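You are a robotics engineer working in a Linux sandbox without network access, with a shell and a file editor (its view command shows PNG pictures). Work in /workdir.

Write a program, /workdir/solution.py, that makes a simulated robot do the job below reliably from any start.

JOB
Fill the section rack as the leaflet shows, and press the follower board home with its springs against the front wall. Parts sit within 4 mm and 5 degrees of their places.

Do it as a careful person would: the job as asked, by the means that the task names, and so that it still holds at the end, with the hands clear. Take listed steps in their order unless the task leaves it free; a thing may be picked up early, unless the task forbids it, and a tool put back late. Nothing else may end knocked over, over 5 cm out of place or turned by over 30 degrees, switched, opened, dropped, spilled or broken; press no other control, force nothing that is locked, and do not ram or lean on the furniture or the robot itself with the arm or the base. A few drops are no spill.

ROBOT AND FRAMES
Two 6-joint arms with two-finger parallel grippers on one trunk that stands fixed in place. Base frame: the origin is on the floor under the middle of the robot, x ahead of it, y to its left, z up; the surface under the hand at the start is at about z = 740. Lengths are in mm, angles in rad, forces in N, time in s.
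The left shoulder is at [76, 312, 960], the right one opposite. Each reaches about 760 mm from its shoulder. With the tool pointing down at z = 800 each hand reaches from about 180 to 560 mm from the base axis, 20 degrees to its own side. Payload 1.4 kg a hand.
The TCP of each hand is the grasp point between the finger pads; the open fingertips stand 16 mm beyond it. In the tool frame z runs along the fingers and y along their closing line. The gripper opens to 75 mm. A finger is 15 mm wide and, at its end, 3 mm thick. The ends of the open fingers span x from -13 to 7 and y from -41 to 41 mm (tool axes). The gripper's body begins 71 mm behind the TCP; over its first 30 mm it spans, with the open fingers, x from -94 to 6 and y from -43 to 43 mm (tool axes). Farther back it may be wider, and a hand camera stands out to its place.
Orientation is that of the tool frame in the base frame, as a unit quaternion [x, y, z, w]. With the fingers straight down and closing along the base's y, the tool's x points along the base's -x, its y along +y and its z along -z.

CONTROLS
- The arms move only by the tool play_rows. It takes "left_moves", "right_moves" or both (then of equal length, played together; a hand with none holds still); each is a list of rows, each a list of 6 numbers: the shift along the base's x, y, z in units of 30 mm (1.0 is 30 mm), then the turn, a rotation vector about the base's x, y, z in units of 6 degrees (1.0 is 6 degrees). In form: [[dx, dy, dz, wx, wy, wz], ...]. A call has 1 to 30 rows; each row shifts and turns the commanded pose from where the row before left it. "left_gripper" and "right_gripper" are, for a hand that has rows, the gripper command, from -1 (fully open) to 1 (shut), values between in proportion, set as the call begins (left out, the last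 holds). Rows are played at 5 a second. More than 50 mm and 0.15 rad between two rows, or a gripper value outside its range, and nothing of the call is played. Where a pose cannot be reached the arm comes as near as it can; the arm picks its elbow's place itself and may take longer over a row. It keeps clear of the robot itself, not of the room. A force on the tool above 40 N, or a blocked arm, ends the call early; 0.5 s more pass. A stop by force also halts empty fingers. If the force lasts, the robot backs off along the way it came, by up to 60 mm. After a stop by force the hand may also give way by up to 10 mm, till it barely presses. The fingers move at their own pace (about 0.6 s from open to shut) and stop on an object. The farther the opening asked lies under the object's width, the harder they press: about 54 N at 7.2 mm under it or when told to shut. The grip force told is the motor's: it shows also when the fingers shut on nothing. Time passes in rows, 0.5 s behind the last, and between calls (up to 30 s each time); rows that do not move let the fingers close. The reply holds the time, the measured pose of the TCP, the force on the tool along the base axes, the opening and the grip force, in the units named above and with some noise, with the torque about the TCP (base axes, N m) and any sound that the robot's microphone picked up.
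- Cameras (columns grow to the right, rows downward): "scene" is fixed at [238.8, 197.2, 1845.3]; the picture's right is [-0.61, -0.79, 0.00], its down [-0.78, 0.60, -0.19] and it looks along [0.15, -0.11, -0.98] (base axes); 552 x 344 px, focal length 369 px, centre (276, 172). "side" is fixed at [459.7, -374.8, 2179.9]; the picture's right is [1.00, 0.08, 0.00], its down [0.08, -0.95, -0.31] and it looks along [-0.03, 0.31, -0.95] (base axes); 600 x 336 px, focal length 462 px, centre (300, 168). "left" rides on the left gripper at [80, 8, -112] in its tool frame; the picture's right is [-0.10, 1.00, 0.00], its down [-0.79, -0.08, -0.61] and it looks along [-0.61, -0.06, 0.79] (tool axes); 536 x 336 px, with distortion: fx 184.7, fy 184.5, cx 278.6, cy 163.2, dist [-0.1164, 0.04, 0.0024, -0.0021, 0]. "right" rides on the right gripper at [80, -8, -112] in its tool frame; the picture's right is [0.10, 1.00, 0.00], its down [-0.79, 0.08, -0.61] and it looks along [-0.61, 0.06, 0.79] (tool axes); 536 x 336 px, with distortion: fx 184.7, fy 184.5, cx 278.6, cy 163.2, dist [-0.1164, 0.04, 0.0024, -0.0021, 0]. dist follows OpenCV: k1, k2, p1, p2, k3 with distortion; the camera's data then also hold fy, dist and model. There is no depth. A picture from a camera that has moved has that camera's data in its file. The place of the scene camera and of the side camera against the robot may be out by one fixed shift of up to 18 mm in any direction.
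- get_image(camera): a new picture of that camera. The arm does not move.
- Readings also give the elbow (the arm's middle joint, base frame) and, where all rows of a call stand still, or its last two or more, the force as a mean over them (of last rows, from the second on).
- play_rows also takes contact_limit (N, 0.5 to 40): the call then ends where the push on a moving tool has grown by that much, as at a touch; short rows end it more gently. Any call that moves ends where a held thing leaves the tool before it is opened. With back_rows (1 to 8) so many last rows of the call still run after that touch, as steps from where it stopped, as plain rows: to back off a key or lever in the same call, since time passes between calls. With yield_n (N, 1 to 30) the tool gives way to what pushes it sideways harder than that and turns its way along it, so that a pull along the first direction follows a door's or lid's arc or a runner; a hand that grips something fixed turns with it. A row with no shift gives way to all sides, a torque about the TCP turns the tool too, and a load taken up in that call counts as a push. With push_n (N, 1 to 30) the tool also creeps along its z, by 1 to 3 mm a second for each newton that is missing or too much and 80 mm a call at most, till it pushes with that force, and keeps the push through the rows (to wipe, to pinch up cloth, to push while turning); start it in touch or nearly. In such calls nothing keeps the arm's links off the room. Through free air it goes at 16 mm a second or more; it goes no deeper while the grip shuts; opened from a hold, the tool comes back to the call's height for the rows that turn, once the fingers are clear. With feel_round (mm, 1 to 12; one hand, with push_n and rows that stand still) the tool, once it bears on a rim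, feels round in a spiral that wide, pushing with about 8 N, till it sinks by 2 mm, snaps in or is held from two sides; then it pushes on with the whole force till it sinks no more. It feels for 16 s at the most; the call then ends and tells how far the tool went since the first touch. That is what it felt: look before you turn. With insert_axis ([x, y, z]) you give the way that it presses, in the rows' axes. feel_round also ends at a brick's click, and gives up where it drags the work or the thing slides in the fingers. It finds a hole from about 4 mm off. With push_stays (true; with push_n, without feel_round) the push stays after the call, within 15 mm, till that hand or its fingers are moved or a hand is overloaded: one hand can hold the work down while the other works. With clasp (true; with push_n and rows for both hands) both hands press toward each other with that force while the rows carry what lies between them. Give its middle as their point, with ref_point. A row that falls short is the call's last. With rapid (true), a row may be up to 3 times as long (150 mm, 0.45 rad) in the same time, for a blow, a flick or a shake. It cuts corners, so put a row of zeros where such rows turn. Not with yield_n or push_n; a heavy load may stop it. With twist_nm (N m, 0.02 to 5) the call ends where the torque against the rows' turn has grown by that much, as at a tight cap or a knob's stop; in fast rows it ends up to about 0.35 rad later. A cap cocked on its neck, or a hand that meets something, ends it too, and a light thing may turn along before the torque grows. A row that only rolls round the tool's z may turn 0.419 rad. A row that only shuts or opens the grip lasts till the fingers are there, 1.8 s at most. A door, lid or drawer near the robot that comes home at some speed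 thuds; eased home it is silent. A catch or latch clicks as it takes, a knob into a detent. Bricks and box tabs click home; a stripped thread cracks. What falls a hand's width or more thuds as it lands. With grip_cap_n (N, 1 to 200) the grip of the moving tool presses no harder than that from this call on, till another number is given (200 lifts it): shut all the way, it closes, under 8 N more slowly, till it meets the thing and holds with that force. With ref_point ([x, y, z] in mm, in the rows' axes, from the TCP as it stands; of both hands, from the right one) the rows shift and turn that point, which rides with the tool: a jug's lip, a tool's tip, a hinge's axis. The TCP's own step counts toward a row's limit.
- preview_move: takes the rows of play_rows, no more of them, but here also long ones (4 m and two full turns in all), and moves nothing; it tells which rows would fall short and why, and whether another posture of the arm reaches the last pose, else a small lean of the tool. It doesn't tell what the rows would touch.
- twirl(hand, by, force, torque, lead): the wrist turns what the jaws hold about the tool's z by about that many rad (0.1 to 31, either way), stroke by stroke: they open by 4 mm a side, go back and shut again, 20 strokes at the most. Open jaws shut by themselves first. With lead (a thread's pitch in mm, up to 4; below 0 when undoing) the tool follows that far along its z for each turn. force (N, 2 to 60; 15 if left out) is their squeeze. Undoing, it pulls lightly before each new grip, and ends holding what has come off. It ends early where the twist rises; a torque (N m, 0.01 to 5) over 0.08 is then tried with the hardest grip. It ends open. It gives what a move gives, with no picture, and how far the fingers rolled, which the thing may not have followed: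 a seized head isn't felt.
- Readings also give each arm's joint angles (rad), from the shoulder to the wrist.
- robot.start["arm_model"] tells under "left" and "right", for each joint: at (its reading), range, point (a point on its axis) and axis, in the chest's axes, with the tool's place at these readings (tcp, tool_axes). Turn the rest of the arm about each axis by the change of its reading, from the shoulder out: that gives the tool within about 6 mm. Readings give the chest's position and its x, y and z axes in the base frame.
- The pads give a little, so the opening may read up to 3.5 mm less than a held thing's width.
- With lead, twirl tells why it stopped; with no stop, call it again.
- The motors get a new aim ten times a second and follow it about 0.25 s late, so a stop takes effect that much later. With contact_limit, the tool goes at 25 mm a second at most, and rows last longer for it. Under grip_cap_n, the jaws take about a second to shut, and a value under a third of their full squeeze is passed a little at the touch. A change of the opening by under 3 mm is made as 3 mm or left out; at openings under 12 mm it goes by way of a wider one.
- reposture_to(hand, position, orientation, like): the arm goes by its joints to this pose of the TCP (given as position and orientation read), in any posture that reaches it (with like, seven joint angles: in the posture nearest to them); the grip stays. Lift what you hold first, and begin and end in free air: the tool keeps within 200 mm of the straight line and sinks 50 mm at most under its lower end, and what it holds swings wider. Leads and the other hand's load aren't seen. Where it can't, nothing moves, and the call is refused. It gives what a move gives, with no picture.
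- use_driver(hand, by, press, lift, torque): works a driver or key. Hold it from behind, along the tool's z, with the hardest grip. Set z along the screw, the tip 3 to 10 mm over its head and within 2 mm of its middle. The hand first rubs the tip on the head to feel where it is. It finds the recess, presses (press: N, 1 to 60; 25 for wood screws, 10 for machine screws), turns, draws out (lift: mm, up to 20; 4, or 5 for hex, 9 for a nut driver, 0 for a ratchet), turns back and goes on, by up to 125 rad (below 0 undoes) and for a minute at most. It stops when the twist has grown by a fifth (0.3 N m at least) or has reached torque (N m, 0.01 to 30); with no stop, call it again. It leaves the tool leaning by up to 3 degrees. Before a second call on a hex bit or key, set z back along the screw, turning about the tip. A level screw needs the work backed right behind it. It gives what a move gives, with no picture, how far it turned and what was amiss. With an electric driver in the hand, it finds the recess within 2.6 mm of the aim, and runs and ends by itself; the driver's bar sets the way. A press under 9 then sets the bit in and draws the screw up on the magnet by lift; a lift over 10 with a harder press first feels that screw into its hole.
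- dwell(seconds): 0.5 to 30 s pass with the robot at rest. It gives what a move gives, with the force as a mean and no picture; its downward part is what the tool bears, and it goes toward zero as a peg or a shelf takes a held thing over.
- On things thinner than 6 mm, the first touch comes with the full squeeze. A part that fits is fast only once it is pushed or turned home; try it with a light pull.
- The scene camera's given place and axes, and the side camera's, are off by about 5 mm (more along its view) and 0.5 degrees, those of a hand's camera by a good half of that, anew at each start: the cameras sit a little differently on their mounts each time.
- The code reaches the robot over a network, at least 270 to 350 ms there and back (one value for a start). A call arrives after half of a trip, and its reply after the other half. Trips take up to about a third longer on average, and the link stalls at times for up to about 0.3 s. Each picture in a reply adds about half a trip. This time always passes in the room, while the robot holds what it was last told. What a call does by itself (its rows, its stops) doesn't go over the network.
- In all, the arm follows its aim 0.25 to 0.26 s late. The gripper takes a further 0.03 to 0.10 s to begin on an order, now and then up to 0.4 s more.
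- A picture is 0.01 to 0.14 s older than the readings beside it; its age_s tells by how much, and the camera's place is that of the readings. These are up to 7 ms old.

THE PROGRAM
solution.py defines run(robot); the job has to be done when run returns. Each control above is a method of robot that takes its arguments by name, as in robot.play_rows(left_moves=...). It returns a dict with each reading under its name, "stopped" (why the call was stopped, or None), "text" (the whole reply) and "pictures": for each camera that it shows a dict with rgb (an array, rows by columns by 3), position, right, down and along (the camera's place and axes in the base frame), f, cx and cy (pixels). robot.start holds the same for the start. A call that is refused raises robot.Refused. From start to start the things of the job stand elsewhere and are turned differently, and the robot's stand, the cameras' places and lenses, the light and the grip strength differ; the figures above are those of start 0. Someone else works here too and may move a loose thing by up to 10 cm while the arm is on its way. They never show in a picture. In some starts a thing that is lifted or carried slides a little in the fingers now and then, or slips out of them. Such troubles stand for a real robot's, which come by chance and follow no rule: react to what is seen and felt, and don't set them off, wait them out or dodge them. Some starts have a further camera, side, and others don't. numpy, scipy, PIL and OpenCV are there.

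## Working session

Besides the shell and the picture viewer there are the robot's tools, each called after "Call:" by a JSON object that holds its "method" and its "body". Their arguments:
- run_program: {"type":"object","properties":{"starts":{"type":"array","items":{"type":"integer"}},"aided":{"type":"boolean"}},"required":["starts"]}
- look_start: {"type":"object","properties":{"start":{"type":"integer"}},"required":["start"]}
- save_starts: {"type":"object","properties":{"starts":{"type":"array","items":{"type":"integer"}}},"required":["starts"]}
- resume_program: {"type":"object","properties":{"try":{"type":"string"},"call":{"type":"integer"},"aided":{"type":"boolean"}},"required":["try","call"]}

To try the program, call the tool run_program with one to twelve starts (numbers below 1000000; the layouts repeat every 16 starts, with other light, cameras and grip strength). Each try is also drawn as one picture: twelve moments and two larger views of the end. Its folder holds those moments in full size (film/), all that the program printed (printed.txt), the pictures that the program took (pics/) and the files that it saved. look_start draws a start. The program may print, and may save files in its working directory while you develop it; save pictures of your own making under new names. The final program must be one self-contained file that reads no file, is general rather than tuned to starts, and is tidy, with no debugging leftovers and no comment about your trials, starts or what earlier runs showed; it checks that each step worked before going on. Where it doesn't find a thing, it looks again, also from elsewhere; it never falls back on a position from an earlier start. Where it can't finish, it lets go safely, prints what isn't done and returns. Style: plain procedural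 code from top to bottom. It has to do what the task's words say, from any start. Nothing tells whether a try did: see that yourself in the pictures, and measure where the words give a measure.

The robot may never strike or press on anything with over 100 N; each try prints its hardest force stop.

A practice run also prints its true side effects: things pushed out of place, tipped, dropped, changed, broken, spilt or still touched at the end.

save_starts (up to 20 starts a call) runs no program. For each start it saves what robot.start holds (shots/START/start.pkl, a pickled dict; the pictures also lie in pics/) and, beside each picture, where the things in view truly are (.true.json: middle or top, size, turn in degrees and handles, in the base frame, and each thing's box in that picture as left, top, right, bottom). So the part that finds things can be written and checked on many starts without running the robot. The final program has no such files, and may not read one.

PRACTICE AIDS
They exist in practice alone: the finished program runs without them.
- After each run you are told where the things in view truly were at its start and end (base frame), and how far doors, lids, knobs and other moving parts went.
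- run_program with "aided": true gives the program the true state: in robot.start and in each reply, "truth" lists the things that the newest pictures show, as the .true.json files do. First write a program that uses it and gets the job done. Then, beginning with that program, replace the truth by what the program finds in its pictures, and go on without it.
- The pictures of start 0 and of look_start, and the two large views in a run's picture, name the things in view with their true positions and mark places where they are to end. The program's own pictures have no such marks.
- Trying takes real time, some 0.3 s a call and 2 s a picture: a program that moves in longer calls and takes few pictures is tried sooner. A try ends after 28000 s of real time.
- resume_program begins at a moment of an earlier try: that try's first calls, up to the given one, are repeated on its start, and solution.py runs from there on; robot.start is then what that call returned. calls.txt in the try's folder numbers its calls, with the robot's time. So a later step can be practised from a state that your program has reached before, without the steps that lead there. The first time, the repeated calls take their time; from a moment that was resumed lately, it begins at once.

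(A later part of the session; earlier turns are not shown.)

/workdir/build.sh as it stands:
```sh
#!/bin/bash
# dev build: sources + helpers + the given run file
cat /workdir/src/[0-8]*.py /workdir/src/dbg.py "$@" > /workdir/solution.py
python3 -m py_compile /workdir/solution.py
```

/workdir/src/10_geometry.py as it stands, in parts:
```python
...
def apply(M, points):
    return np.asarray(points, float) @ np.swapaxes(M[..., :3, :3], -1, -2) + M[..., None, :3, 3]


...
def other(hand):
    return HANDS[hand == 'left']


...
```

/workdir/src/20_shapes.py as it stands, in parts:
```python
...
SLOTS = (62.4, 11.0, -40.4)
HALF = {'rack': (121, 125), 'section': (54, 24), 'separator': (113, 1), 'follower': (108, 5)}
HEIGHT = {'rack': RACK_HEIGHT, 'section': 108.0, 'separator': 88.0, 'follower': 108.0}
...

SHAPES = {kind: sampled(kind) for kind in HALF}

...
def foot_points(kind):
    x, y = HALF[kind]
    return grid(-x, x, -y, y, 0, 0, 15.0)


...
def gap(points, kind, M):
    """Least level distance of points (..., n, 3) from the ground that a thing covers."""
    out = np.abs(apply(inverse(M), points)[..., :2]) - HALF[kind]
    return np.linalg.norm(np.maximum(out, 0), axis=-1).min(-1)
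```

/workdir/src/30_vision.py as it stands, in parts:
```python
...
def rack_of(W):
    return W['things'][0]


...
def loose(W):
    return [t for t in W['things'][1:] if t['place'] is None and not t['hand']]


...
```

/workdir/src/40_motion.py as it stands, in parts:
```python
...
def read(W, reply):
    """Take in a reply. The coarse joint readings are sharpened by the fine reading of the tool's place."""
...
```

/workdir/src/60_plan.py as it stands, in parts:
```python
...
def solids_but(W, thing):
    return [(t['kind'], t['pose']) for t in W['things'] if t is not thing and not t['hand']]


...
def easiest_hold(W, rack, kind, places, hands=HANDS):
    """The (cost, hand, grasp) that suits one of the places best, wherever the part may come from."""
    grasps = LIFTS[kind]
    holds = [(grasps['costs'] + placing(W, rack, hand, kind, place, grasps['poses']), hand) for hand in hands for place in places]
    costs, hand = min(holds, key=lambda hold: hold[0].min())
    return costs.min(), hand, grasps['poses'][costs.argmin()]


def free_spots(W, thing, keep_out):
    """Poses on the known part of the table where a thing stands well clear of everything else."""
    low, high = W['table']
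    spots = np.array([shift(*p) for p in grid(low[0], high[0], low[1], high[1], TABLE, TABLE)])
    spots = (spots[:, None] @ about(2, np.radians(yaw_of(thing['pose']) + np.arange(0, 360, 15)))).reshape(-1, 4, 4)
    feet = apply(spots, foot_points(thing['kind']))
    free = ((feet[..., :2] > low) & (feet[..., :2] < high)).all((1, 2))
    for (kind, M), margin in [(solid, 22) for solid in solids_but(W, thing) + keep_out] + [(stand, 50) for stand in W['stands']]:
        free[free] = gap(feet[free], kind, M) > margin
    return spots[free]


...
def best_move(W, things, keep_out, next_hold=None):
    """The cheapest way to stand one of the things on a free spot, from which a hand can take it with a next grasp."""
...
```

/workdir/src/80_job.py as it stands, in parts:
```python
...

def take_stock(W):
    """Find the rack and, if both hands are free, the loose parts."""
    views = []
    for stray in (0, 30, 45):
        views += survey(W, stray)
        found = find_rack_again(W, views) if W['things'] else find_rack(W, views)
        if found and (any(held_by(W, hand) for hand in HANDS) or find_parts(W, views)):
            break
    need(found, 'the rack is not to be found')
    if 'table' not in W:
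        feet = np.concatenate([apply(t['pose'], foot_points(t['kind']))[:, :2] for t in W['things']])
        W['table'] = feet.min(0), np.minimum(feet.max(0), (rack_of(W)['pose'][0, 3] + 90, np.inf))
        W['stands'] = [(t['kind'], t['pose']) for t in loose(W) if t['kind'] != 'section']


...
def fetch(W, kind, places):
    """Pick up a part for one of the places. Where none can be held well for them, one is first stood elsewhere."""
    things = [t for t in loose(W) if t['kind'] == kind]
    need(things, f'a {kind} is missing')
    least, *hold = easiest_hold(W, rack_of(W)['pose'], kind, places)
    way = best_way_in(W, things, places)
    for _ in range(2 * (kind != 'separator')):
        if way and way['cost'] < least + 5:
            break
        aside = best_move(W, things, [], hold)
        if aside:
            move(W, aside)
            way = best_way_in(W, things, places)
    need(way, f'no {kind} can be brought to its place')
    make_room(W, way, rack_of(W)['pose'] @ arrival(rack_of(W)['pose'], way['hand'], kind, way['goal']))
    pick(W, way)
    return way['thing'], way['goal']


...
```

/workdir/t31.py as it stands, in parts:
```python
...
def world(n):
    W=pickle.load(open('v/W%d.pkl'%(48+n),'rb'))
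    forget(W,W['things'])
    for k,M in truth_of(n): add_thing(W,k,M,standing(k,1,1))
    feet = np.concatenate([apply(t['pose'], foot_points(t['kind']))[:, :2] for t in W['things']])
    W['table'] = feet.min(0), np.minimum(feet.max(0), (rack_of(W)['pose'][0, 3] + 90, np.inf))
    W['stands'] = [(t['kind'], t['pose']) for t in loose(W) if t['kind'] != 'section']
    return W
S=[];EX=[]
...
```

```bash
cd /workdir; python3 - <<'EOF'
s=open('src/60_plan.py').read()
s=s.replace('''    for (kind, M), margin in [(solid, 22) for solid in solids_but(W, thing) + keep_out] + [(stand, 50) for stand in W['stands']]:
        free[free] = gap(feet[free], kind, M) > margin
''','''    for kind, M in solids_but(W, thing) + W['stands'] + keep_out:
        free[free] = gap(feet[free], kind, M) > 18
''')
open('src/60_plan.py','w').write(s)
s=open('src/20_shapes.py').read()
s=s.replace("'follower': (108, 5)}","'follower': (108, 5), 'stand': (118, 40)}").replace("for kind in HALF}","for kind in HEIGHT}")
open('src/20_shapes.py','w').write(s)
s=open('src/80_job.py').read()
s=s.replace('''        feet = np.concatenate([apply(t['pose'], foot_points(t['kind']))[:, :2] for t in W['things']])
        W['table'] = feet.min(0), np.minimum(feet.max(0), (rack_of(W)['pose'][0, 3] + 90, np.inf))
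        W['stands'] = [(t['kind'], t['pose']) for t in loose(W) if t['kind'] != 'section']
''','''        note_table(W)
''')
s=s.replace('''def take_stock(W):''','''def note_table(W):
    """The stands stay where the boards were found, and the table reaches at least as far as things stand on it."""
    W['stands'] = [('stand', t['pose']) for t in loose(W) if t['kind'] != 'section']
    feet = np.concatenate([apply(M, foot_points(kind))[:, :2] for kind, M in solids_but(W, None) + W['stands']])
    W['table'] = feet.min(0), np.minimum(feet.max(0), (rack_of(W)['pose'][0, 3] + 90, np.inf))


def take_stock(W):''')
s=s.replace('''    least, *hold = easiest_hold(W, rack_of(W)['pose'], kind, places)
''','''    least, hand, grasp = easiest_hold(W, rack_of(W)['pose'], kind, places)
''')
s=s.replace("for _ in range(2 * (kind != 'separator')):","for _ in range(3 * (kind != 'separator')):")
s=s.replace('''        aside = best_move(W, things, [], hold)
''','''        aside = best_move(W, things, [], (hand, grasp))
        if not aside and not way:
            aside = best_move(W, things, [], (other(hand), grasp))
''')
open('src/80_job.py','w').write(s)
s=open('t31.py').read()
a=s.index("    feet = np"); b=s.index("    return W")
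s=s[:a]+"    note_table(W)\n"+s[b:]
open('t31.py','w').write(s)
EOF
export OMP_NUM_THREADS=1; (python3 t31.py 0 1 2 3 4 5 6 7 > v/a.txt 2>&1 &  python3 t31.py 8 9 10 11 12 13 14 15 > v/b.txt 2>&1; wait); cat v/a.txt v/b.txt
```

```text
0 9s+2s [move sec11 r 0.9 (306,-75)>(316,-192,15)] [drag rac0 l 7.7 (501,31)>(401,11,0)] l1:0.0/67/h0 l2:0.1/60/h0 l3:0.5/64/h0 l6:0.0/82/h7 l8:0.7/76/h9 l10:0.2/81/h2 l11:1.3/74/h3 r7:0.2/61/h2 l9:2.2/74/h3 l4:3.4/90/h0 [drag sec5 r 4.8 (648,-176)>(532,-192,15)] r5:1.9/75/h3 TROUBLE no follower can be brought to its place
1 6s+1s [move sec11 r 0.9 (298,-12)>(300,-142,-0)] [drag rac0 l 7.3 (486,77)>(366,57,0)] l1:0.3/66/h0 l2:0.0/68/h0 l3:0.0/82/h0 l6:0.2/71/h6 r7:1.8/59/h12 l8:0.2/74/h2 r9:0.8/58/h3 l10:0.0/85/h1 r11:0.4/67/h2 l4:0.3/97/h1 r5:2.3/100/h2 r12:0.2/65/h16
2 3s+1s [drag rac0 l 7.3 (481,37)>(381,17,-0)] l1:1.7/62/h0 l2:0.3/61/h0 l3:0.0/74/h0 r7:0.9/62/h11 l6:1.0/61/h7 r9:0.3/60/h2 l8:0.4/73/h0 r11:0.0/66/h1 l10:0.3/74/h2 l4:1.0/109/h0 r5:2.2/109/h3 r12:0.0/64/h16
3 2s+1s [drag rac0 r 6.6 (448,-11)>(368,9,0)] l1:0.6/60/h0 l2:0.2/62/h0 l3:0.0/68/h0 r5:0.5/65/h8 l6:0.7/61/h11 r7:0.3/77/h0 l8:0.3/65/h2 r9:0.0/72/h1 l10:0.2/78/h2 r11:0.0/82/h1 l4:0.9/102/h2 r12:0.0/77/h15
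4 2s+1s [drag rac0 l 6.4 (440,129)>(400,129,0)] l3:0.2/72/h0 l1:0.0/75/h0 l2:0.0/87/h0 l6:0.5/70/h8 l8:1.3/72/h3 l10:0.3/84/h2 l11:1.3/71/h3 l4:0.3/88/h2 l9:0.6/79/h3 r7:0.6/61/h3 [move sec5 r 1.9 (539,-92)>(351,-72,-15)] l5:0.0/105/h1 r12:1.2/64/h14
5 0s+1s l1:0.2/62/h0 l2:0.0/68/h0 l3:0.0/81/h0 l4:0.4/79/h5 r5:1.6/59/h12 l6:0.0/67/h1 r7:0.6/62/h3 l8:0.0/82/h1 r11:0.2/66/h2 l10:0.0/92/h1 r9:0.0/73/h1 r12:0.2/70/h16
6 1s+1s l3:0.0/75/h0 l1:0.0/78/h0 l2:0.0/89/h0 l6:0.5/73/h8 l8:1.0/72/h4 l10:0.3/86/h2 l9:1.0/73/h3 l11:0.2/89/h2 l4:0.6/82/h3 r7:1.0/59/h3 l5:2.5/107/h4 r12:1.6/59/h17
7 3s+1s [drag rac0 l 6.6 (451,54)>(411,34,0)] l1:2.1/59/h0 l2:0.4/62/h0 l3:0.0/69/h0 l4:1.0/62/h4 r9:2.6/59/h12 l6:0.4/72/h0 r7:1.1/58/h3 l8:0.3/74/h2 r11:0.4/61/h2 l10:0.0/81/h1 r5:1.4/75/h1 r12:0.3/61/h16
8 2s+1s [drag rac0 l 5.9 (406,-10)>(366,-50,-0)] l1:1.4/57/h0 l2:0.5/60/h0 l3:0.2/59/h0 r7:0.0/96/h7 r9:0.2/80/h8 r11:0.0/89/h1 r5:0.4/75/h2 l4:0.2/63/h2 r10:2.2/87/h4 l6:0.0/69/h1 l8:1.8/77/h3 r12:1.8/62/h14
9 4s+1s [drag rac0 l 7.7 (506,78)>(366,118,0)] l1:0.4/72/h0 l3:0.0/81/h0 l2:0.0/97/h0 l6:0.5/75/h8 l8:0.8/72/h7 l4:0.3/89/h2 l10:0.6/86/h0 l11:0.2/93/h2 r7:0.6/62/h3 r9:0.4/64/h2 r5:4.5/74/h2 r12:0.8/63/h13
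10 2s+1s [drag rac0 l 6.4 (441,-26)>(401,-46,-0)] l1:2.1/63/h0 l2:0.8/60/h0 l3:0.3/61/h0 r5:0.8/63/h7 l4:2.2/57/h12 r7:0.2/72/h0 l6:0.9/61/h3 r9:0.2/76/h2 l8:0.4/63/h2 r11:0.0/84/h1 l10:0.0/64/h1 r12:0.0/85/h16
11 5s+1s [move sec10 l 0.5 (245,196)>(230,273,-0)] [drag rac0 l 6.7 (453,83)>(373,83,0)] l1:0.2/63/h0 l2:0.0/71/h0 l3:0.0/85/h0 l6:0.4/74/h5 r5:2.3/60/h12 l8:0.2/75/h2 r9:1.0/59/h3 l10:0.0/83/h1 r7:0.4/61/h2 r11:0.2/64/h1 l4:0.3/102/h2 r12:0.3/63/h14
12 6s+2s [move sec11 r 0.6 (313,-241)>(345,-272,30)] [drag rac0 r 7.5 (495,-64)>(395,-64,-0)] l1:1.9/56/h0 l2:0.8/59/h0 l3:0.4/58/h0 r11:1.0/67/h4 l6:1.9/57/h12 r7:0.3/79/h1 l8:0.9/61/h3 r9:0.3/90/h0 l10:0.4/62/h2 [drag sec4 l 4.9 (624,190)>(505,142,-0)] l4:0.1/61/h1 [drag sec5 r 4.8 (639,-283)>(525,-252,-15)] r5:0.2/104/h0 r12:0.3/92/h16
13 2s+1s [drag rac0 l 6.2 (431,11)>(351,11,0)] l1:0.3/64/h0 l2:0.0/66/h0 l3:0.0/73/h0 l4:0.4/61/h9 r5:0.8/71/h4 l6:0.0/67/h1 r7:0.4/63/h2 l8:0.0/76/h1 r9:0.2/75/h2 l10:0.0/86/h1 r11:0.0/83/h1 r12:0.0/76/h16
14 1s+1s [drag rac0 l 5.6 (400,-49)>(360,-29,-0)] l1:0.9/60/h0 l2:0.3/65/h0 l3:0.0/66/h0 r5:0.7/63/h11 l4:1.1/59/h11 r7:0.2/68/h2 l6:0.4/64/h2 l8:0.0/68/h1 r9:0.0/79/h1 l10:0.0/76/h1 r11:0.0/86/h1 r12:0.0/84/h16
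15 3s+2s [drag rac0 l 7.3 (485,102)>(425,102,0)] l1:2.5/62/h0 l3:0.2/66/h0 l2:0.2/83/h0 l6:1.5/63/h10 l8:2.9/68/h4 l10:0.3/71/h2 l11:0.9/74/h0 r9:1.3/60/h4 [drag sec7 r 5.6 (584,-130)>(368,-102,-30)] l7:0.1/83/h0 [drag sec4 l 5.1 (685,230)>(537,292,-15)] l4:0.0/86/h1 [drag sec5 r 6.2 (675,-135)>(349,-102,-0)] l5:0.4/79/h2 r12:1.2/62/h14
```

```bash
cd /workdir; ./build.sh; wc -l solution.py
```

```text
1647 solution.py
```

Call:
{"method": "run_program", "body": {"starts": [13,6,1,12], "aided": true}}

```text
start 13: the program crashed; ended at 162 s after 55 calls; force stops 0; side effects: none; picture: runs/019_start13/film.png
truly, at the start (base frame, mm): section rack middle [431.0, 11.0, 798.0], turned -87.0 degrees; separator middle [425.0, 389.0, 792.0], turned 0.0 degrees; separator middle [425.0, 356.0, 792.0], turned 0.0 degrees; separator middle [425.0, 321.0, 792.0], turned 0.0 degrees; comb section middle [521.0, 237.0, 794.0], turned -88.0 degrees; comb section middle [506.0, -247.0, 794.0], turned -99.0 degrees; comb section middle [436.0, 223.0, 794.0], turned -97.0 degrees; comb section middle [420.0, -251.0, 794.0], turned -93.0 degrees; comb section middle [346.0, 226.0, 794.0], turned -88.0 degrees; comb section middle [334.0, -218.0, 794.0], turned -90.0 degrees; comb section middle [268.0, 237.0, 794.0], turned -89.0 degrees; comb section middle [245.0, -208.0, 794.0], turned -82.0 degrees; sprung follower board middle [425.0, -354.0, 802.0], turned -180.0 degrees
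truly, at the end (base frame, mm): section rack middle [361.0, -6.0, 798.0], turned -87.0 degrees; separator middle [425.0, 389.0, 792.0], turned 0.0 degrees; separator middle [425.0, 356.0, 792.0], turned 0.0 degrees; separator middle [425.0, 321.0, 792.0], turned 0.0 degrees; comb section middle [521.0, 237.0, 794.0], turned -88.0 degrees; comb section middle [506.0, -247.0, 794.0], turned -99.0 degrees; comb section middle [436.0, 223.0, 794.0], turned -97.0 degrees; comb section middle [420.0, -251.0, 794.0], turned -93.0 degrees; comb section middle [346.0, 226.0, 794.0], turned -88.0 degrees; comb section middle [334.0, -218.0, 794.0], turned -90.0 degrees; comb section middle [268.0, 237.0, 794.0], turned -89.0 degrees; comb section middle [245.0, -208.0, 794.0], turned -82.0 degrees; sprung follower board middle [425.0, -354.0, 802.0], turned -180.0 degrees
Traceback (most recent call last):
  File "solution.py", line 1523, in run
    bring_rack_near(W)
    ~~~~~~~~~~~~~~~^^^
  File "solution.py", line 1490, in bring_rack_near
    move(W, way)
    ~~~~^^^^^^^^
  File "solution.py", line 1313, in move
    drag(W, way)
    ~~~~^^^^^^^^
  File "solution.py", line 1299, in drag
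    back_off(W, hand)
    ~~~~~~~~^^^^^^^^^
  File "solution.py", line 1268, in back_off
    go_through(W, hand, [tool_of(W, hand) @ shift(z=-40)])
    ~~~~~~~~~~^^^^^^^^^^^^^^^^^^^^^^^^^^^^^^^^^^^^^^^^^^^^
  File "solution.py", line 839, in go_through
    follow(W, hand, path, learn)
    ~~~~~~^^^^^^^^^^^^^^^^^^^^^^
  File "solution.py", line 829, in follow
    play(W, hand, np.array(commands + [commands[-1]] * 3 + [goal + lead_for(W, hand, goal, np.zeros(6))]))
    ~~~~^^^^^^^^^^^^^^^^^^^^^^^^^^^^^^^^^^^^^^^^^^^^^^^^^^^^^^^^^^^^^^^^^^^^^^^^^^^^^^^^^^^^^^^^^^^^^^^^^^
  File "solution.py", line 817, in play
    need(not reply['stopped'] and 'out of reach' not in reply['text'], f"the {hand} arm stopped short: {reply['stopped']}")
    ~~~~^^^^^^^^^^^^^^^^^^^^^^^^^^^^^^^^^^^^^^^^^^^^^^^^^^^^^^^^^^^^^^^^^^^^^^^^^^^^^^^^^^^^^^^^^^^^^^^^^^^^^^^^^^^^^^^^^^^
  File "solution.py", line 1598, in <lambda>
    globals()[name] = lambda *a, **k: f(inner, *a, **k)
                                      ~^^^^^^^^^^^^^^^^
  File "solution.py", line 1647, in _
    f(c, why)
    ~^^^^^^^^
  File "solution.py", line 21, in need
    raise Trouble(otherwise)
<run_path>.Trouble: the left arm stopped short: None

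start 6: the program crashed; ended at 455 s after 205 calls; force stops 0; side effects: sr sec2 is still touched; picture: runs/019_start6/film.png
truly, at the start (base frame, mm): section rack middle [401.0, 150.0, 798.0], turned -86.0 degrees; separator middle [425.0, 539.0, 792.0], turned 0.0 degrees; separator middle [425.0, 506.0, 792.0], turned 0.0 degrees; separator middle [425.0, 471.0, 792.0], turned 0.0 degrees; comb section middle [543.0, 362.0, 794.0], turned -117.0 degrees; comb section middle [551.0, -55.0, 794.0], turned 156.0 degrees; comb section middle [426.0, 354.0, 794.0], turned -92.0 degrees; comb section middle [433.0, -85.0, 794.0], turned -86.0 degrees; comb section middle [343.0, 356.0, 794.0], turned -84.0 degrees; comb section middle [340.0, -98.0, 794.0], turned -83.0 degrees; comb section middle [250.0, 402.0, 794.0], turned -91.0 degrees; comb section middle [246.0, -93.0, 794.0], turned -95.0 degrees; sprung follower board middle [425.0, -204.0, 802.0], turned -180.0 degrees
truly, at the end (base frame, mm): section rack middle [401.0, 150.0, 798.0], turned -86.0 degrees; separator middle [412.0, 150.0, 800.0], turned 94.0 degrees; separator middle [360.0, 148.0, 800.0], turned -86.0 degrees; separator middle [463.0, 153.0, 800.0], turned -86.0 degrees; comb section middle [543.0, 362.0, 794.0], turned -117.0 degrees; comb section middle [551.0, -55.0, 794.0], turned 156.0 degrees; comb section middle [482.0, 213.0, 934.0], turned 94.0 degrees; comb section middle [433.0, -85.0, 794.0], turned -86.0 degrees; comb section middle [343.0, 356.0, 794.0], turned -84.0 degrees; comb section middle [340.0, -98.0, 794.0], turned -83.0 degrees; comb section middle [250.0, 402.0, 794.0], turned -91.0 degrees; comb section middle [246.0, -93.0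, 794.0], turned -95.0 degrees; sprung follower board middle [425.0, -204.0, 802.0], turned -180.0 degrees; leaflet middle [752.0, 150.0, 873.0], turned -92.0 degrees
Traceback (most recent call last):
  File "solution.py", line 1524, in run
    fill_rack(W)
    ~~~~~~~~~^^^
  File "solution.py", line 1517, in fill_rack
    insert(W, *fetch(W, kind, open_places(W, places)))
    ~~~~~~^^^^^^^^^^^^^^^^^^^^^^^^^^^^^^^^^^^^^^^^^^^^
  File "solution.py", line 1417, in insert
    look(W, HANDS, rack_of(W), thing)
    ~~~~^^^^^^^^^^^^^^^^^^^^^^^^^^^^^
  File "solution.py", line 1598, in <lambda>
    globals()[name] = lambda *a, **k: f(inner, *a, **k)
                                      ~^^^^^^^^^^^^^^^^
  File "solution.py", line 1613, in _
    try: f(W, hands, *wanted)
         ~^^^^^^^^^^^^^^^^^^^
  File "solution.py", line 1225, in look
    need(is_seen(thing), f"the {thing['kind']} is not where it should be")
    ~~~~^^^^^^^^^^^^^^^^^^^^^^^^^^^^^^^^^^^^^^^^^^^^^^^^^^^^^^^^^^^^^^^^^^
  File "solution.py", line 1598, in <lambda>
    globals()[name] = lambda *a, **k: f(inner, *a, **k)
                                      ~^^^^^^^^^^^^^^^^
  File "solution.py", line 1647, in _
    f(c, why)
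    ~^^^^^^^^
  File "solution.py", line 21, in need
    raise Trouble(otherwise)
<run_path>.Trouble: the rack is not where it should be

start 1: the program crashed; ended at 228 s after 80 calls; force stops 0; side effects: none; picture: runs/019_start1/film.png
truly, at the start (base frame, mm): section rack middle [486.0, 77.0, 798.0], turned -90.0 degrees; separator middle [475.0, 489.0, 792.0], turned 0.0 degrees; separator middle [475.0, 456.0, 792.0], turned 0.0 degrees; separator middle [475.0, 421.0, 792.0], turned 0.0 degrees; comb section middle [561.0, 332.0, 794.0], turned -93.0 degrees; comb section middle [580.0, -123.0, 794.0], turned -92.0 degrees; comb section middle [476.0, 335.0, 794.0], turned -82.0 degrees; comb section middle [487.0, -129.0, 794.0], turned -88.0 degrees; comb section middle [398.0, 310.0, 794.0], turned -86.0 degrees; comb section middle [402.0, -158.0, 794.0], turned -102.0 degrees; comb section middle [329.0, 268.0, 794.0], turned -91.0 degrees; comb section middle [298.0, -12.0, 794.0], turned -75.0 degrees; sprung follower board middle [475.0, -254.0, 802.0], turned -180.0 degrees
truly, at the end (base frame, mm): section rack middle [373.0, 59.0, 798.0], turned -89.0 degrees; separator middle [475.0, 489.0, 792.0], turned 0.0 degrees; separator middle [475.0, 456.0, 792.0], turned 0.0 degrees; separator middle [475.0, 421.0, 792.0], turned 0.0 degrees; comb section middle [561.0, 332.0, 794.0], turned -93.0 degrees; comb section middle [580.0, -123.0, 794.0], turned -92.0 degrees; comb section middle [476.0, 335.0, 794.0], turned -82.0 degrees; comb section middle [487.0, -129.0, 794.0], turned -88.0 degrees; comb section middle [398.0, 310.0, 794.0], turned -86.0 degrees; comb section middle [402.0, -158.0, 794.0], turned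 -102.0 degrees; comb section middle [329.0, 268.0, 794.0], turned -91.0 degrees; comb section middle [294.0, -146.0, 794.0], turned -76.0 degrees; sprung follower board middle [475.0, -254.0, 802.0], turned -180.0 degrees
Traceback (most recent call last):
  File "solution.py", line 1524, in run
    fill_rack(W)
    ~~~~~~~~~^^^
  File "solution.py", line 1517, in fill_rack
    insert(W, *fetch(W, kind, open_places(W, places)))
               ~~~~~^^^^^^^^^^^^^^^^^^^^^^^^^^^^^^^^^
  File "solution.py", line 1598, in <lambda>
    globals()[name] = lambda *a, **k: f(inner, *a, **k)
                                      ~^^^^^^^^^^^^^^^^
  File "solution.py", line 1637, in _
    NSTATE[0] += 1; save_state(W, 's%d' % NSTATE[0]); return f(W, *a)
                                                             ~^^^^^^^
  File "solution.py", line 1509, in fetch
    make_room(W, way, rack_of(W)['pose'] @ arrival(rack_of(W)['pose'], way['hand'], kind, way['goal']))
    ~~~~~~~~~^^^^^^^^^^^^^^^^^^^^^^^^^^^^^^^^^^^^^^^^^^^^^^^^^^^^^^^^^^^^^^^^^^^^^^^^^^^^^^^^^^^^^^^^^^
  File "solution.py", line 1306, in make_room
    watch(W, other(way['hand']), [M for A, B in zip(ends, ends[1:]) for M in between(A, B, 40)])
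    ~~~~~^^^^^^^^^^^^^^^^^^^^^^^^^^^^^^^^^^^^^^^^^^^^^^^^^^^^^^^^^^^^^^^^^^^^^^^^^^^^^^^^^^^^^^^
  File "solution.py", line 969, in watch
    travel(W, hand, goal)
    ~~~~~~^^^^^^^^^^^^^^^
  File "solution.py", line 946, in travel
    follow(W, hand, np.array(path))
    ~~~~~~^^^^^^^^^^^^^^^^^^^^^^^^^
  File "solution.py", line 829, in follow
    play(W, hand, np.array(commands + [commands[-1]] * 3 + [goal + lead_for(W, hand, goal, np.zeros(6))]))
    ~~~~^^^^^^^^^^^^^^^^^^^^^^^^^^^^^^^^^^^^^^^^^^^^^^^^^^^^^^^^^^^^^^^^^^^^^^^^^^^^^^^^^^^^^^^^^^^^^^^^^^
  File "solution.py", line 817, in play
    need(not reply['stopped'] and 'out of reach' not in reply['text'], f"the {hand} arm stopped short: {reply['stopped']}")
    ~~~~^^^^^^^^^^^^^^^^^^^^^^^^^^^^^^^^^^^^^^^^^^^^^^^^^^^^^^^^^^^^^^^^^^^^^^^^^^^^^^^^^^^^^^^^^^^^^^^^^^^^^^^^^^^^^^^^^^^
  File "solution.py", line 1598, in <lambda>
    globals()[name] = lambda *a, **k: f(inner, *a, **k)
                                      ~^^^^^^^^^^^^^^^^
  File "solution.py", line 1647, in _
    f(c, why)
    ~^^^^^^^^
  File "solution.py", line 21, in need
    raise Trouble(otherwise)
<run_path>.Trouble: the right arm stopped short: None

start 12: the program crashed; ended at 476 s after 206 calls; force stops 0; side effects: sr sec5 is still touched; picture: runs/019_start12/film.png
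truly, at the start (base frame, mm): section rack middle [495.0, -64.0, 798.0], turned -86.0 degrees; separator middle [525.0, 339.0, 792.0], turned 0.0 degrees; separator middle [525.0, 306.0, 792.0], turned 0.0 degrees; separator middle [525.0, 271.0, 792.0], turned 0.0 degrees; comb section middle [624.0, 190.0, 794.0], turned -103.0 degrees; comb section middle [639.0, -283.0, 794.0], turned -81.0 degrees; comb section middle [538.0, 138.0, 794.0], turned -77.0 degrees; comb section middle [549.0, -303.0, 794.0], turned -106.0 degrees; comb section middle [449.0, 151.0, 794.0], turned -99.0 degrees; comb section middle [447.0, -270.0, 794.0], turned -95.0 degrees; comb section middle [333.0, 171.0, 794.0], turned -74.0 degrees; comb section middle [313.0, -241.0, 794.0], turned -86.0 degrees; sprung follower board middle [525.0, -404.0, 802.0], turned -180.0 degrees
truly, at the end (base frame, mm): section rack middle [402.0, -62.0, 798.0], turned -85.0 degrees; separator middle [413.0, -62.0, 800.0], turned -85.0 degrees; separator middle [465.0, -57.0, 800.0], turned -85.0 degrees; separator middle [362.0, -66.0, 800.0], turned -85.0 degrees; comb section middle [624.0, 190.0, 794.0], turned -103.0 degrees; comb section middle [639.0, -283.0, 794.0], turned -81.0 degrees; comb section middle [538.0, 138.0, 794.0], turned -77.0 degrees; comb section middle [549.0, -303.0, 794.0], turned -106.0 degrees; comb section middle [449.0, 151.0, 794.0], turned -99.0 degrees; comb section middle [493.0, -112.0, 919.0], turned -86.0 degrees; comb section middle [333.0, 171.0, 794.0], turned -74.0 degrees; comb section middle [340.0, -274.0, 794.0], turned -56.0 degrees; sprung follower board middle [525.0, -404.0, 802.0], turned -180.0 degrees; leaflet middle [838.0, 27.0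, 873.0], turned -99.0 degrees
Traceback (most recent call last):
  File "solution.py", line 1524, in run
    fill_rack(W)
    ~~~~~~~~~^^^
  File "solution.py", line 1517, in fill_rack
    insert(W, *fetch(W, kind, open_places(W, places)))
    ~~~~~~^^^^^^^^^^^^^^^^^^^^^^^^^^^^^^^^^^^^^^^^^^^^
  File "solution.py", line 1417, in insert
    look(W, HANDS, rack_of(W), thing)
    ~~~~^^^^^^^^^^^^^^^^^^^^^^^^^^^^^
  File "solution.py", line 1598, in <lambda>
    globals()[name] = lambda *a, **k: f(inner, *a, **k)
                                      ~^^^^^^^^^^^^^^^^
  File "solution.py", line 1613, in _
    try: f(W, hands, *wanted)
         ~^^^^^^^^^^^^^^^^^^^
  File "solution.py", line 1225, in look
    need(is_seen(thing), f"the {thing['kind']} is not where it should be")
    ~~~~^^^^^^^^^^^^^^^^^^^^^^^^^^^^^^^^^^^^^^^^^^^^^^^^^^^^^^^^^^^^^^^^^^
  File "solution.py", line 1598, in <lambda>
    globals()[name] = lambda *a, **k: f(inner, *a, **k)
                                      ~^^^^^^^^^^^^^^^^
  File "solution.py", line 1647, in _
    f(c, why)
    ~^^^^^^^^
  File "solution.py", line 21, in need
    raise Trouble(otherwise)
<run_path>.Trouble: the rack is not where it should be
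```

```bash
cd /workdir; for s in 13 1 6 12; do echo == $s; cat runs/019_start$s/out.txt | cut -c1-220; done; tail -3 runs/019_start13/calls.txt | cut -c1-600
```

```text
== 13
stock 18 views rac(432,14,-87) sec(422,-248,88) sec(434,226,84) sec(344,228,93) sec(336,-216,91) sec(266,238,91) sec(518,241,92) sec(508,-244,82) sec(247,-207,98) fol(428,-358,-180) sep(422,392,0) sep(422,326,0) sep(420,
   l dq [0.2 0.7 0.4 2.2 1.6 0.1] sag [ 0.7 -0.   0.2] base [ 7.8 -0.3 -1.3  0.  -0.  -0. ] mount [ 1.   1.2 -0.6] [-0.  -0.  -0.1]
   r dq [ 0.5  1.2  0.1 -2.9 -0.8  1.9] sag [ 0.5 -0.2  0.2] base [-8.4 -4.3  1.2 -0.  -0.   0. ] mount [0.7 2.3 4.1] [-0.2  0.  -0. ]
STATE s1 t 106.1 calls 42
-- rack 0 at [432.  14.] left cost 6.2 G [   0.  -119.5  114. ] [180.   0. 180.] -> [352.  -6.] -87 t 135.1
    1 grab      80 [431.6  13.5 740. ] [-87.  -0.  -0.] T [ 0.  0. 58.] tilt 0 foot 0 R 431 11 -87
      grip 12.0
TROUBLE the left arm stopped short: None in run>bring_rack_near>move>drag>back_off>go_through>follow>play
== 1
stock 18 views rac(491,80,-89) sec(492,-127,92) sec(400,312,95) sec(478,337,98) sec(332,270,90) sec(408,-157,79) sec(303,-11,105) sec(562,336,88) sec(585,-121,89) fol(482,-258,-180) sep(476,426,0) sep(474,492,0) sep(478,
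   l dq [ 0.2  0.8  0.2 -0.9  1.6 -0.7] sag [ 0.5 -0.1  0.2] base [-0.5 -1.3  2.1 -0.  -0.  -0. ] mount [ 0.6  0.6 -4.3] [-0.2 -0.1 -0.1]
   r dq [ 0.5  1.1 -0.  -2.4  0.5  0.4] sag [ 0.5 -0.1  0.2] base [-3.5 -0.4 -0.2  0.  -0.   0. ] mount [-0.   1.9 -1.2] [ 0.4 -0.2 -0.2]
STATE s1 t 108.7 calls 42
-- section 6 at [303. -11.] right cost 0.9 G [ -0.7   0.  114.5] [180.   5. 180.] -> [ 305. -141.] 105 t 138.6
    1 grab      84 c [  88.2 -188.7   54. ] z -0.1..0.0 rot [ 0.  -0.  14.9] T [  89. -188.   54.] tilt 0 foot 0 R 486 77 -90
      grip 37.0
    2 pick      86 c [  86.4 -187.7   78.5] z 24.3..24.7 rot [-0.1  0.1 15.1] T [  87. -186.   78.] tilt 0 foot 24 R 486 77 -90
    3 set_down  82 c [ 217.2 -188.9  180.3] z 125.8..126.7 rot [ 0.1 -0.4 14.7] T [ 219. -187.  180.] tilt 0 foot 126 R 486 77 -90
      let go c [ 221.3 -192.6   54.3] z -1.4..2.0 rot [-1.7 -1.2 14.4] F [-1.5, -0.5, 4.7]
    4 set_down  87 c [ 222.4 -193.7   53.9] z -0.2..-0.1 rot [ 0.1 -0.  14.3] T [ 223. -192.   54.] tilt 0 foot 0 R 486 77 -90
-- rack 0 at [490.  79.] left cost 7.4 G [   0.  -119.5  114. ] [180.   0. 180.] -> [370.  59.] -89 t 194.5
    5 grab      79 [490.   80.2 740. ] [-89.3   0.   -0.1] T [ 0.  0. 58.] tilt 0 foot 0 R 486 77 -90
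      grip 11.9
    6 drag      80 [376.7  61.  740. ] [-88.8  -0.   -0. ] T [ 0.  0. 58.] tilt 0 foot 0 R 373 59 -89
STATE s2 t 224.6 calls 79
TROUBLE the right arm stopped short: None in run>fill_rack>fetch>make_room>watch>travel>follow>play
== 6
stock 18 views rac(407,151,-86) sec(433,355,88) sec(350,357,96) sec(346,-97,97) sec(252,-92,85) sec(439,-84,95) sec(549,363,63) sec(256,404,88) sec(557,-55,157) fol(430,-210,180) sep(436,474,0) sep(424,540,0) sep(430,508
   l dq [ 0.3  0.2  0.1 -3.2  1.2  2.1] sag [ 0.7 -0.1  0.2] base [-6.2  1.1  1.1  0.  -0.  -0. ] mount [-0.1  1.5 -5.5] [-0.   0.2  0.1]
   r dq [ 0.2  0.8  0.3 -0.9 -0.2  2.4] sag [ 0.5 -0.1  0.1] base [ 3.3 -2.1  2.2 -0.  -0.   0. ] mount [-0.8  2.3  0.6] [ 0.3 -0.   0.1]
STATE s1 t 105.1 calls 42
STATE s2 t 105.1 calls 42
-- separator 10 at [436. 474.] left cost 0.5 G [-24.    0.   82.6] [180.  15. 180.] -> [ 0. 62.] 0 t 133.4
    1 grab      73 c [-320.2   46.3   52.1] z 8.0..8.1 rot [-1.5 -1.4 86.5] T [-318.5   46.3   52. ] tilt 1 foot 8 R 401 150 -86
      grip 1.1
    2 pick      94 c [-320.6   44.3   75.9] z 31.7..32.1 rot [-1.8 -1.6 86.1] T [-318.5   46.3   77. ] tilt 2 foot 32 R 401 150 -86
    3 insert    83/67 c [ -0.7  61.  184.8] z 130.4..151.5 rot [ 0.4 -5.4 -0.3] T [ -0.8  60.2 184. ] tilt 4 foot 132 R 401 150 -86
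    4 line_up   84/72 c [ -3.4  63.2 171.8] z 120.6..135.2 rot [ 0.9 -3.7  0.1] T [ -3.7  62.4 172. ] tilt 3 foot 121 R 401 150 -86
      lined     c [ -2.1  62.5 171.9] z 120.1..136.0 rot [ 0.8 -4.  -0.1] q3 68
    5 enter_sep 84/69 c [ -2.2  62.6 160.3] z 109.4..123.3 rot [-0.5 -3.5 -0.1] T [ -1.7  62.3 160. ] tilt 3 foot 110 R 401 150 -86
      lined     c [ -1.9  63.5 160. ] z 110.4..121.8 rot [-0.1 -2.9 -0. ] q3 68
    6 enter_sep 83/73 c [ -2.3  63.6 147. ] z 99.3..106.9 rot [-1.4 -1.9  0.1] T [ -1.6  63.3 147. ] tilt 3 foot 99 R 401 150 -86
      let go c [ 0.7 62.7 59.8] z 15.8..15.9 rot [ 0.1  0.  -0.1] F [0.6, -1.1, 1.8]
    7 insert    82/60 c [-0.1 60.7 63.1] z 18.9..19.4 rot [-1.5 -0.1 -0.2] T [ 1.3 62.1 60. ] tilt 0 foot 16 R 401 150 -86
STATE s3 t 200.2 calls 79
-- separator 11 at [424. 540.] left cost 0.0 G [ 0.   0.  82.5] [180.   0. 180.] -> [ 0. 11.] 180 t 200.2
    8 grab      69 c [-383.6   41.9   52. ] z 8.0..8.1 rot [-1.8 -1.7 85.9] T [-386.4   51.1   52. ] tilt 1 foot 8 R 401 150 -86
      grip 1.1
    9 pick      95 c [-388.7   42.    75.7] z 31.6..31.8 rot [-1.  -1.  85.9] T [-387.4   51.1   76. ] tilt 2 foot 32 R 401 150 -86
   10 insert    84/58 c [ -5.2  10.7 183.2] z 133.5..145.1 rot [ 0.2 -3.  -0. ] T [ -9.3  10.7 183. ] tilt 4 foot 131 R 401 150 -86
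   11 line_up   81/77 c [ -3.7  11.5 171.3] z 117.5..137.5 rot [ 0.3 -5.1 -0.4] T [ -5.2  11.4 171. ] tilt 5 foot 117 R 401 150 -86
      lined     c [ -2.5  11.9 171.8] z 119.6..136.2 rot [ 0.8 -4.2  0. ] q3 87
   12 enter_sep 81/71 c [ -4.3  12.1 163.8] z 117.1..122.6 rot [-0.2 -1.4  0.1] T [ -5.2  11.4 164. ] tilt 2 foot 116 R 401 150 -86
   13 line_up   83/78 c [ -2.3  11.6 171.1] z 119.0..135.5 rot [ 0.2 -4.2 -0. ] T [ -3.3  10.3 171. ] tilt 5 foot 118 R 401 150 -86
      lined     c [ -2.3  11.6 171.1] z 119.0..135.5 rot [ 0.2 -4.2 -0. ] q3 88
   14 enter_sep 83/79 c [ -2.7  12.  157.9] z 105.0..123.1 rot [-1.2 -4.6 -0.2] T [ -3.2  11.3 159. ] tilt 4 foot 106 R 401 150 -86
      lined     c [ -1.8  12.3 159.5] z 109.7..121.4 rot [-0.2 -3.   0. ] q3 88
   15 enter_sep 83/83 c [ -1.6  12.5 147.1] z 98.6..107.7 rot [-1.6 -2.3  0. ] T [ -2.2  12.2 148. ] tilt 3 foot 100 R 401 150 -86
      let go c [ 1.3 11.5 58.7] z 14.4..15.0 rot [ 0.  -0.1 -0. ] F [-0.6, 1.6, 1.0]
   16 insert    82/73 c [ 0.  11.4 61.1] z 17.1..17.1 rot [-0.4 -0.   0.1] T [ 0.8 11.  60. ] tilt 0 foot 16 R 401 150 -86
STATE s4 t 288.2 calls 123
-- separator 12 at [430. 508.] left cost 0.0 G [ 0.   0.  82.5] [180.   0. 180.] -> [  0. -40.] 0 t 294.8
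   17 grab      77 c [-354.4   46.    52.1] z 8.0..8.2 rot [-1.2 -1.1 86.8] T [-353.5   48.8   52. ] tilt 1 foot 8 R 401 150 -86
      grip 1.1
   18 pick      87 c [-354.4   46.7   76.7] z 32.4..33.1 rot [-0.9 -1.1 86.7] T [-353.4   49.8   76. ] tilt 1 foot 32 R 401 150 -86
   19 insert    82/80 c [ -1.5 -40.5 181.2] z 128.7..145.9 rot [-0.5 -4.4 -1. ] T [ -0.9 -41.  182. ] tilt 4 foot 130 R 401 150 -86
   20 line_up   82/77 c [ -2.  -38.  172.4] z 118.4..138.7 rot [-0.2 -5.2  0.1] T [ -1.7 -39.  173. ] tilt 4 foot 121 R 401 150 -86
      lined     c [ -2.  -39.2 172.8] z 120.0..137.9 rot [-0.  -4.5  0. ] q3 87
   21 enter_sep 81/81 c [ -4.  -40.3 163.8] z 113.5..126.2 rot [-1.3 -3.2  0.3] T [ -3.9 -40.8 165. ] tilt 3 foot 116 R 401 150 -86
      lined     c [ -1.2 -38.6 171.8] z 119.9..136.0 rot [-1.1 -4.1 -0.3] q3 85
   22 enter_sep 80/80 c [ -2.4 -38.4 159.7] z 109.7..122.0 rot [-2.6 -3.1 -0.2] T [ -2.7 -38.9 161. ] tilt 3 foot 112 R 401 150 -86
      lined     c [ -2.  -38.8 158. ] z 109.1..118.9 rot [-1.5 -2.5 -0.1] q3 87
   23 enter_sep 79/75 c [ -1.8 -38.1 144.5] z 97.4..103.7 rot [-2.9 -1.6 -0.1] T [ -1.7 -39.  145. ] tilt 3 foot 100 R 401 150 -86
      let go c [  0.2 -39.   61.1] z 17.0..17.2 rot [ 0.2 -0.  -0.1] F [-0.1, 1.6, 2.7]
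   24 insert    78/62 c [ -0.1 -40.9  62.2] z 18.1..18.2 rot [-0.8 -0.  -0.1] T [ -0.9 -41.   60. ] tilt 0 foot 16 R 401 150 -86
STATE s5 t 419.4 calls 191
-- section 1 at [433. 356.] left cost 0.6 G [ -1.1  -0.5 112.7] [  -0.9  -10.  -174.9] -> [-54.  88.] 0 t 426.0
   25 grab      80 c [-201.3   39.9   54.1] z -0.1..0.1 rot [ 0.1  0.1 -5.7] T [-201.8   39.2   54. ] tilt 0 foot 0 R 401 150 -86
      grip 36.7
   26 pick      75 c [-199.7   41.7   80.1] z 25.2..26.2 rot [ 0.6  0.2 -5.9] T [-201.5   42.2   80. ] tilt 1 foot 26 R 401 150 -86
TROUBLE the rack is not where it should be in run>fill_rack>insert>look
   27 insert    21/67 c [-51.7  66.4 203.8] z 142.2..151.0 rot [ 0.4 -4.5 -0.5] T [-57.2  85.2 194. ] tilt 4 foot 136 R 401 150 -86
== 12
stock 18 views rac(507,-62,-86) sec(459,-269,86) sec(459,153,81) sec(343,173,107) sec(561,-300,75) sec(326,-240,94) sec(547,141,103) sec(650,-280,99) sec(634,193,77) fol(539,-408,-180) sep(530,310,0) sep(534,342,0) sep(5
   l dq [-0.3  1.2  0.1  0.2 -0.9  0.9] sag [ 0.4 -0.1  0.3] base [10.2  2.4  1.4  0.  -0.   0. ] mount [ 1.   0.3 -3.4] [ 0.2  0.1 -0. ]
   r dq [ 0.1  0.1 -0.5 -6.1 -0.8  1.3] sag [ 0.5 -0.2  0.2] base [-14.9  -3.5   0.6  -0.   -0.    0. ] mount [-0.5 -0.8 -8.9] [-0.   0.   0.1]
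STATE s1 t 102.2 calls 42
-- section 5 at [ 326. -240.] right cost 0.6 G [  1.4   0.  114.4] [180. -10. 180.] -> [ 357. -271.] 124 t 132.4
    1 grab      75 c [ 164.1 -194.    54. ] z -0.0..-0.0 rot [-0.  -0.  -0.5] T [ 163.9 -193.9   54. ] tilt 0 foot 0 R 495 -64 -86
      grip 37.0
    2 pick      81 c [ 163.9 -194.7   78.9] z 24.7..25.0 rot [-0.1  0.1 -0.4] T [ 163.9 -193.9   79. ] tilt 0 foot 25 R 495 -64 -86
    3 set_down  85 c [ 197.4 -164.6  180.6] z 126.6..126.6 rot [ 0. -0. 30.] T [ 197.  -164.1  182. ] tilt 0 foot 128 R 495 -64 -86
      let go c [ 198.4 -168.9   53.6] z -1.5..0.8 rot [-1.9 -0.1 29.8] F [-2.4, 0.8, 3.2]
    4 set_down  75 c [ 199.1 -168.8   53.6] z -0.4..-0.3 rot [ 0.   0.  29.5] T [ 198.7 -169.3   54. ] tilt 0 foot 0 R 495 -64 -86
-- rack 0 at [506. -62.] right cost 7.7 G [   0.  -119.5  114. ] [ -0.   0. 180.] -> [406. -62.] -86 t 179.3
    5 grab      83 [506.2 -62.  740.1] [-85.8  -0.   -0. ] T [ 0.  0. 58.] tilt 0 foot 0 R 495 -64 -86
      grip 11.8
    6 drag      84 [412.8 -59.4 740. ] [-85.1   0.   -0. ] T [ 0.  0. 58.] tilt 0 foot 0 R 402 -62 -85
STATE s2 t 204.7 calls 74
-- separator 10 at [530. 310.] left cost 2.2 G [-22.7   0.   83.2] [180.  35. 180.] -> [ 0. 62.] 0 t 212.8
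    7 grab      73 c [-357.8  153.1   52. ] z 7.9..8.1 rot [-1.  -1.  85.2] T [-355.9  154.6   52. ] tilt 1 foot 8 R 402 -62 -85
      grip 1.0
    8 pick      91 c [-357.8  153.    73.8] z 28.9..30.7 rot [-1.4 -0.6 85. ] T [-355.9  154.6   75. ] tilt 1 foot 30 R 402 -62 -85
    9 insert    85/61 c [ -2.6  60.4 185.9] z 133.7..150.5 rot [ 0.5 -4.3 -0.5] T [ -2.7  60.5 186. ] tilt 4 foot 133 R 402 -62 -85
   10 line_up   84/70 c [ -2.3  62.6 171.7] z 118.4..137.4 rot [ 0.6 -4.8  0.1] T [ -3.5  63.5 171. ] tilt 4 foot 119 R 402 -62 -85
      lined     c [ -2.3  62.6 171.7] z 118.4..137.4 rot [ 0.6 -4.8  0.1] q3 65
   11 enter_sep 84/67 c [ -2.7  62.  160.1] z 108.9..123.5 rot [-0.3 -3.7  0.1] T [ -3.6  62.5 160. ] tilt 4 foot 109 R 402 -62 -85
      lined     c [ -2.   62.4 159. ] z 109.3..120.8 rot [ 0.6 -2.9 -0. ] q3 65
   12 enter_sep 84/63 c [ -1.9  62.1 146.3] z 97.7..106.9 rot [-0.5 -2.3 -0. ] T [ -2.6  62.5 146. ] tilt 2 foot 97 R 402 -62 -85
      let go c [ 0.4 62.  60.4] z 16.4..16.5 rot [-0.2 -0.  -0.1] F [0.8, -0.5, 0.9]
   13 insert    84/73 c [-0.  62.6 61.6] z 17.5..17.7 rot [-0.  -0.1 -0.1] T [ 0.5 63.2 60. ] tilt 0 foot 16 R 402 -62 -85
STATE s3 t 273.5 calls 108
-- separator 11 at [534. 342.] left cost 1.2 G [-23.3   0.   82.9] [180.  25. 180.] -> [ 0. 11.] 0 t 273.5
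   14 grab      80 c [-390.6  157.5   51.7] z 7.5..7.9 rot [ 1.1  0.9 84.9] T [-388.8  157.5   52. ] tilt 1 foot 8 R 402 -62 -85
      grip 1.2
   15 pick      94 c [-390.9  160.6   77.2] z 32.3..34.2 rot [ 1.6  0.8 84.7] T [-388.5  160.5   77. ] tilt 1 foot 33 R 402 -62 -85
   16 insert    84/74 c [ -2.8   9.3 181.7] z 129.5..146.2 rot [ 0.  -4.2 -0.2] T [ -3.2   9.3 181. ] tilt 4 foot 130 R 402 -62 -85
   17 line_up   86/80 c [ -2.   12.2 172.7] z 120.7..136.9 rot [ 0.7 -4.1  0.3] T [ -2.9  13.3 172. ] tilt 4 foot 121 R 402 -62 -85
      lined     c [ -1.6  11.2 171.7] z 119.3..136.4 rot [ 0.3 -4.4 -0. ] q3 67
   18 enter_sep 84/74 c [ -1.7  10.2 159.8] z 108.6..123.1 rot [-0.6 -3.7 -0.2] T [ -3.   11.3 159. ] tilt 3 foot 109 R 402 -62 -85
      lined     c [ -1.9  11.4 159.7] z 109.4..122.2 rot [ 0.  -3.2 -0.1] q3 67
   19 enter_sep 83/76 c [ -1.6  11.3 146.9] z 99.2..106.8 rot [-1.  -1.9 -0.1] T [ -2.   11.2 146. ] tilt 2 foot 99 R 402 -62 -85
      let go c [ 1.1 10.8 60.7] z 16.4..17.1 rot [-0.2 -0.2 -0.1] F [0.0, 0.3, 4.1]
   20 insert    84/80 c [-0.1 11.1 61.7] z 17.4..18.0 rot [-0.2 -0.2 -0.2] T [ 1. 11. 60.] tilt 0 foot 16 R 402 -62 -85
STATE s4 t 374.7 calls 160
-- separator 12 at [534. 276.] left cost 0.5 G [-24.    0.   82.6] [180.  15. 180.] -> [  0. -40.] 0 t 374.7
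   21 grab      76 c [-322.6  149.6   51.6] z 7.4..7.7 rot [-1.  -1.1 85. ] T [-321.   151.6   52. ] tilt 1 foot 8 R 402 -62 -85
      grip 1.0
   22 pick      95 c [-322.6  149.9   74. ] z 29.3..30.7 rot [-1.4 -0.7 84.9] T [-321.   151.6   75. ] tilt 1 foot 30 R 402 -62 -85
   23 insert    88/78 c [ -0.6 -42.8 183. ] z 129.5..148.9 rot [ 0.2 -4.9 -0.7] T [ -0.8 -43.1 182. ] tilt 5 foot 130 R 402 -62 -85
   24 line_up   87/78 c [ -2.3 -39.8 171.8] z 119.1..136.8 rot [ 0.6 -4.5 -0. ] T [ -2.4 -38.9 171. ] tilt 4 foot 119 R 402 -62 -85
      lined     c [ -2.3 -39.8 171.8] z 119.1..136.8 rot [ 0.6 -4.5 -0. ] q3 68
   25 enter_sep 86/79 c [ -2.8 -40.4 159.5] z 109.6..121.5 rot [-0.4 -3.   0. ] T [ -3.5 -39.8 159. ] tilt 3 foot 109 R 402 -62 -85
      lined     c [ -1.2 -40.1 159.6] z 109.8..121.5 rot [ 0.1 -3.   0. ] q3 68
   26 enter_sep 87/85 c [ -1.3 -40.5 147. ] z 98.5..107.6 rot [-0.8 -2.3  0.1] T [ -2.5 -39.9 146. ] tilt 2 foot 99 R 402 -62 -85
      let go c [  0.9 -40.2  60.7] z 16.0..17.5 rot [ 0.3 -0.4 -0. ] F [-0.7, 1.5, 1.9]
   27 insert    86/64 c [ -0.  -40.3  60.5] z 16.7..16.7 rot [-0.1 -0.  -0.3] T [  0.5 -40.2  60. ] tilt 0 foot 16 R 402 -62 -85
STATE s5 t 438.0 calls 192
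-- section 1 at [ 459. -269.] right cost 1.9 G [ -1.2   0.8 110.9] [  2.7 -14.8 169.7] -> [54. 88.] 180 t 447.1
   28 grab      87 c [213.1  27.2  53.4] z -0.3..-0.1 rot [ 0.1 -0.1 -9.7] T [211.1  26.7  54. ] tilt 0 foot 0 R 402 -62 -85
      grip 36.7
   29 pick      86 c [216.5  25.2  75.8] z 22.9..23.4 rot [ 0.3 -0.1 -9.1] T [211.   24.7  79. ] tilt 0 foot 25 R 402 -62 -85
TROUBLE the rack is not where it should be in run>fill_rack>insert>look
   30 insert    30/77 c [ 58.3  98.8 141.3] z 94.6..102.1 rot [-0.5  3.6 -0.3] T [ 57.7  86.3 179. ] tilt 4 foot 121 R 402 -62 -85
53 158.8 s play_rows
54 160.8 s play_rows
55 162.1 s play_rows
```

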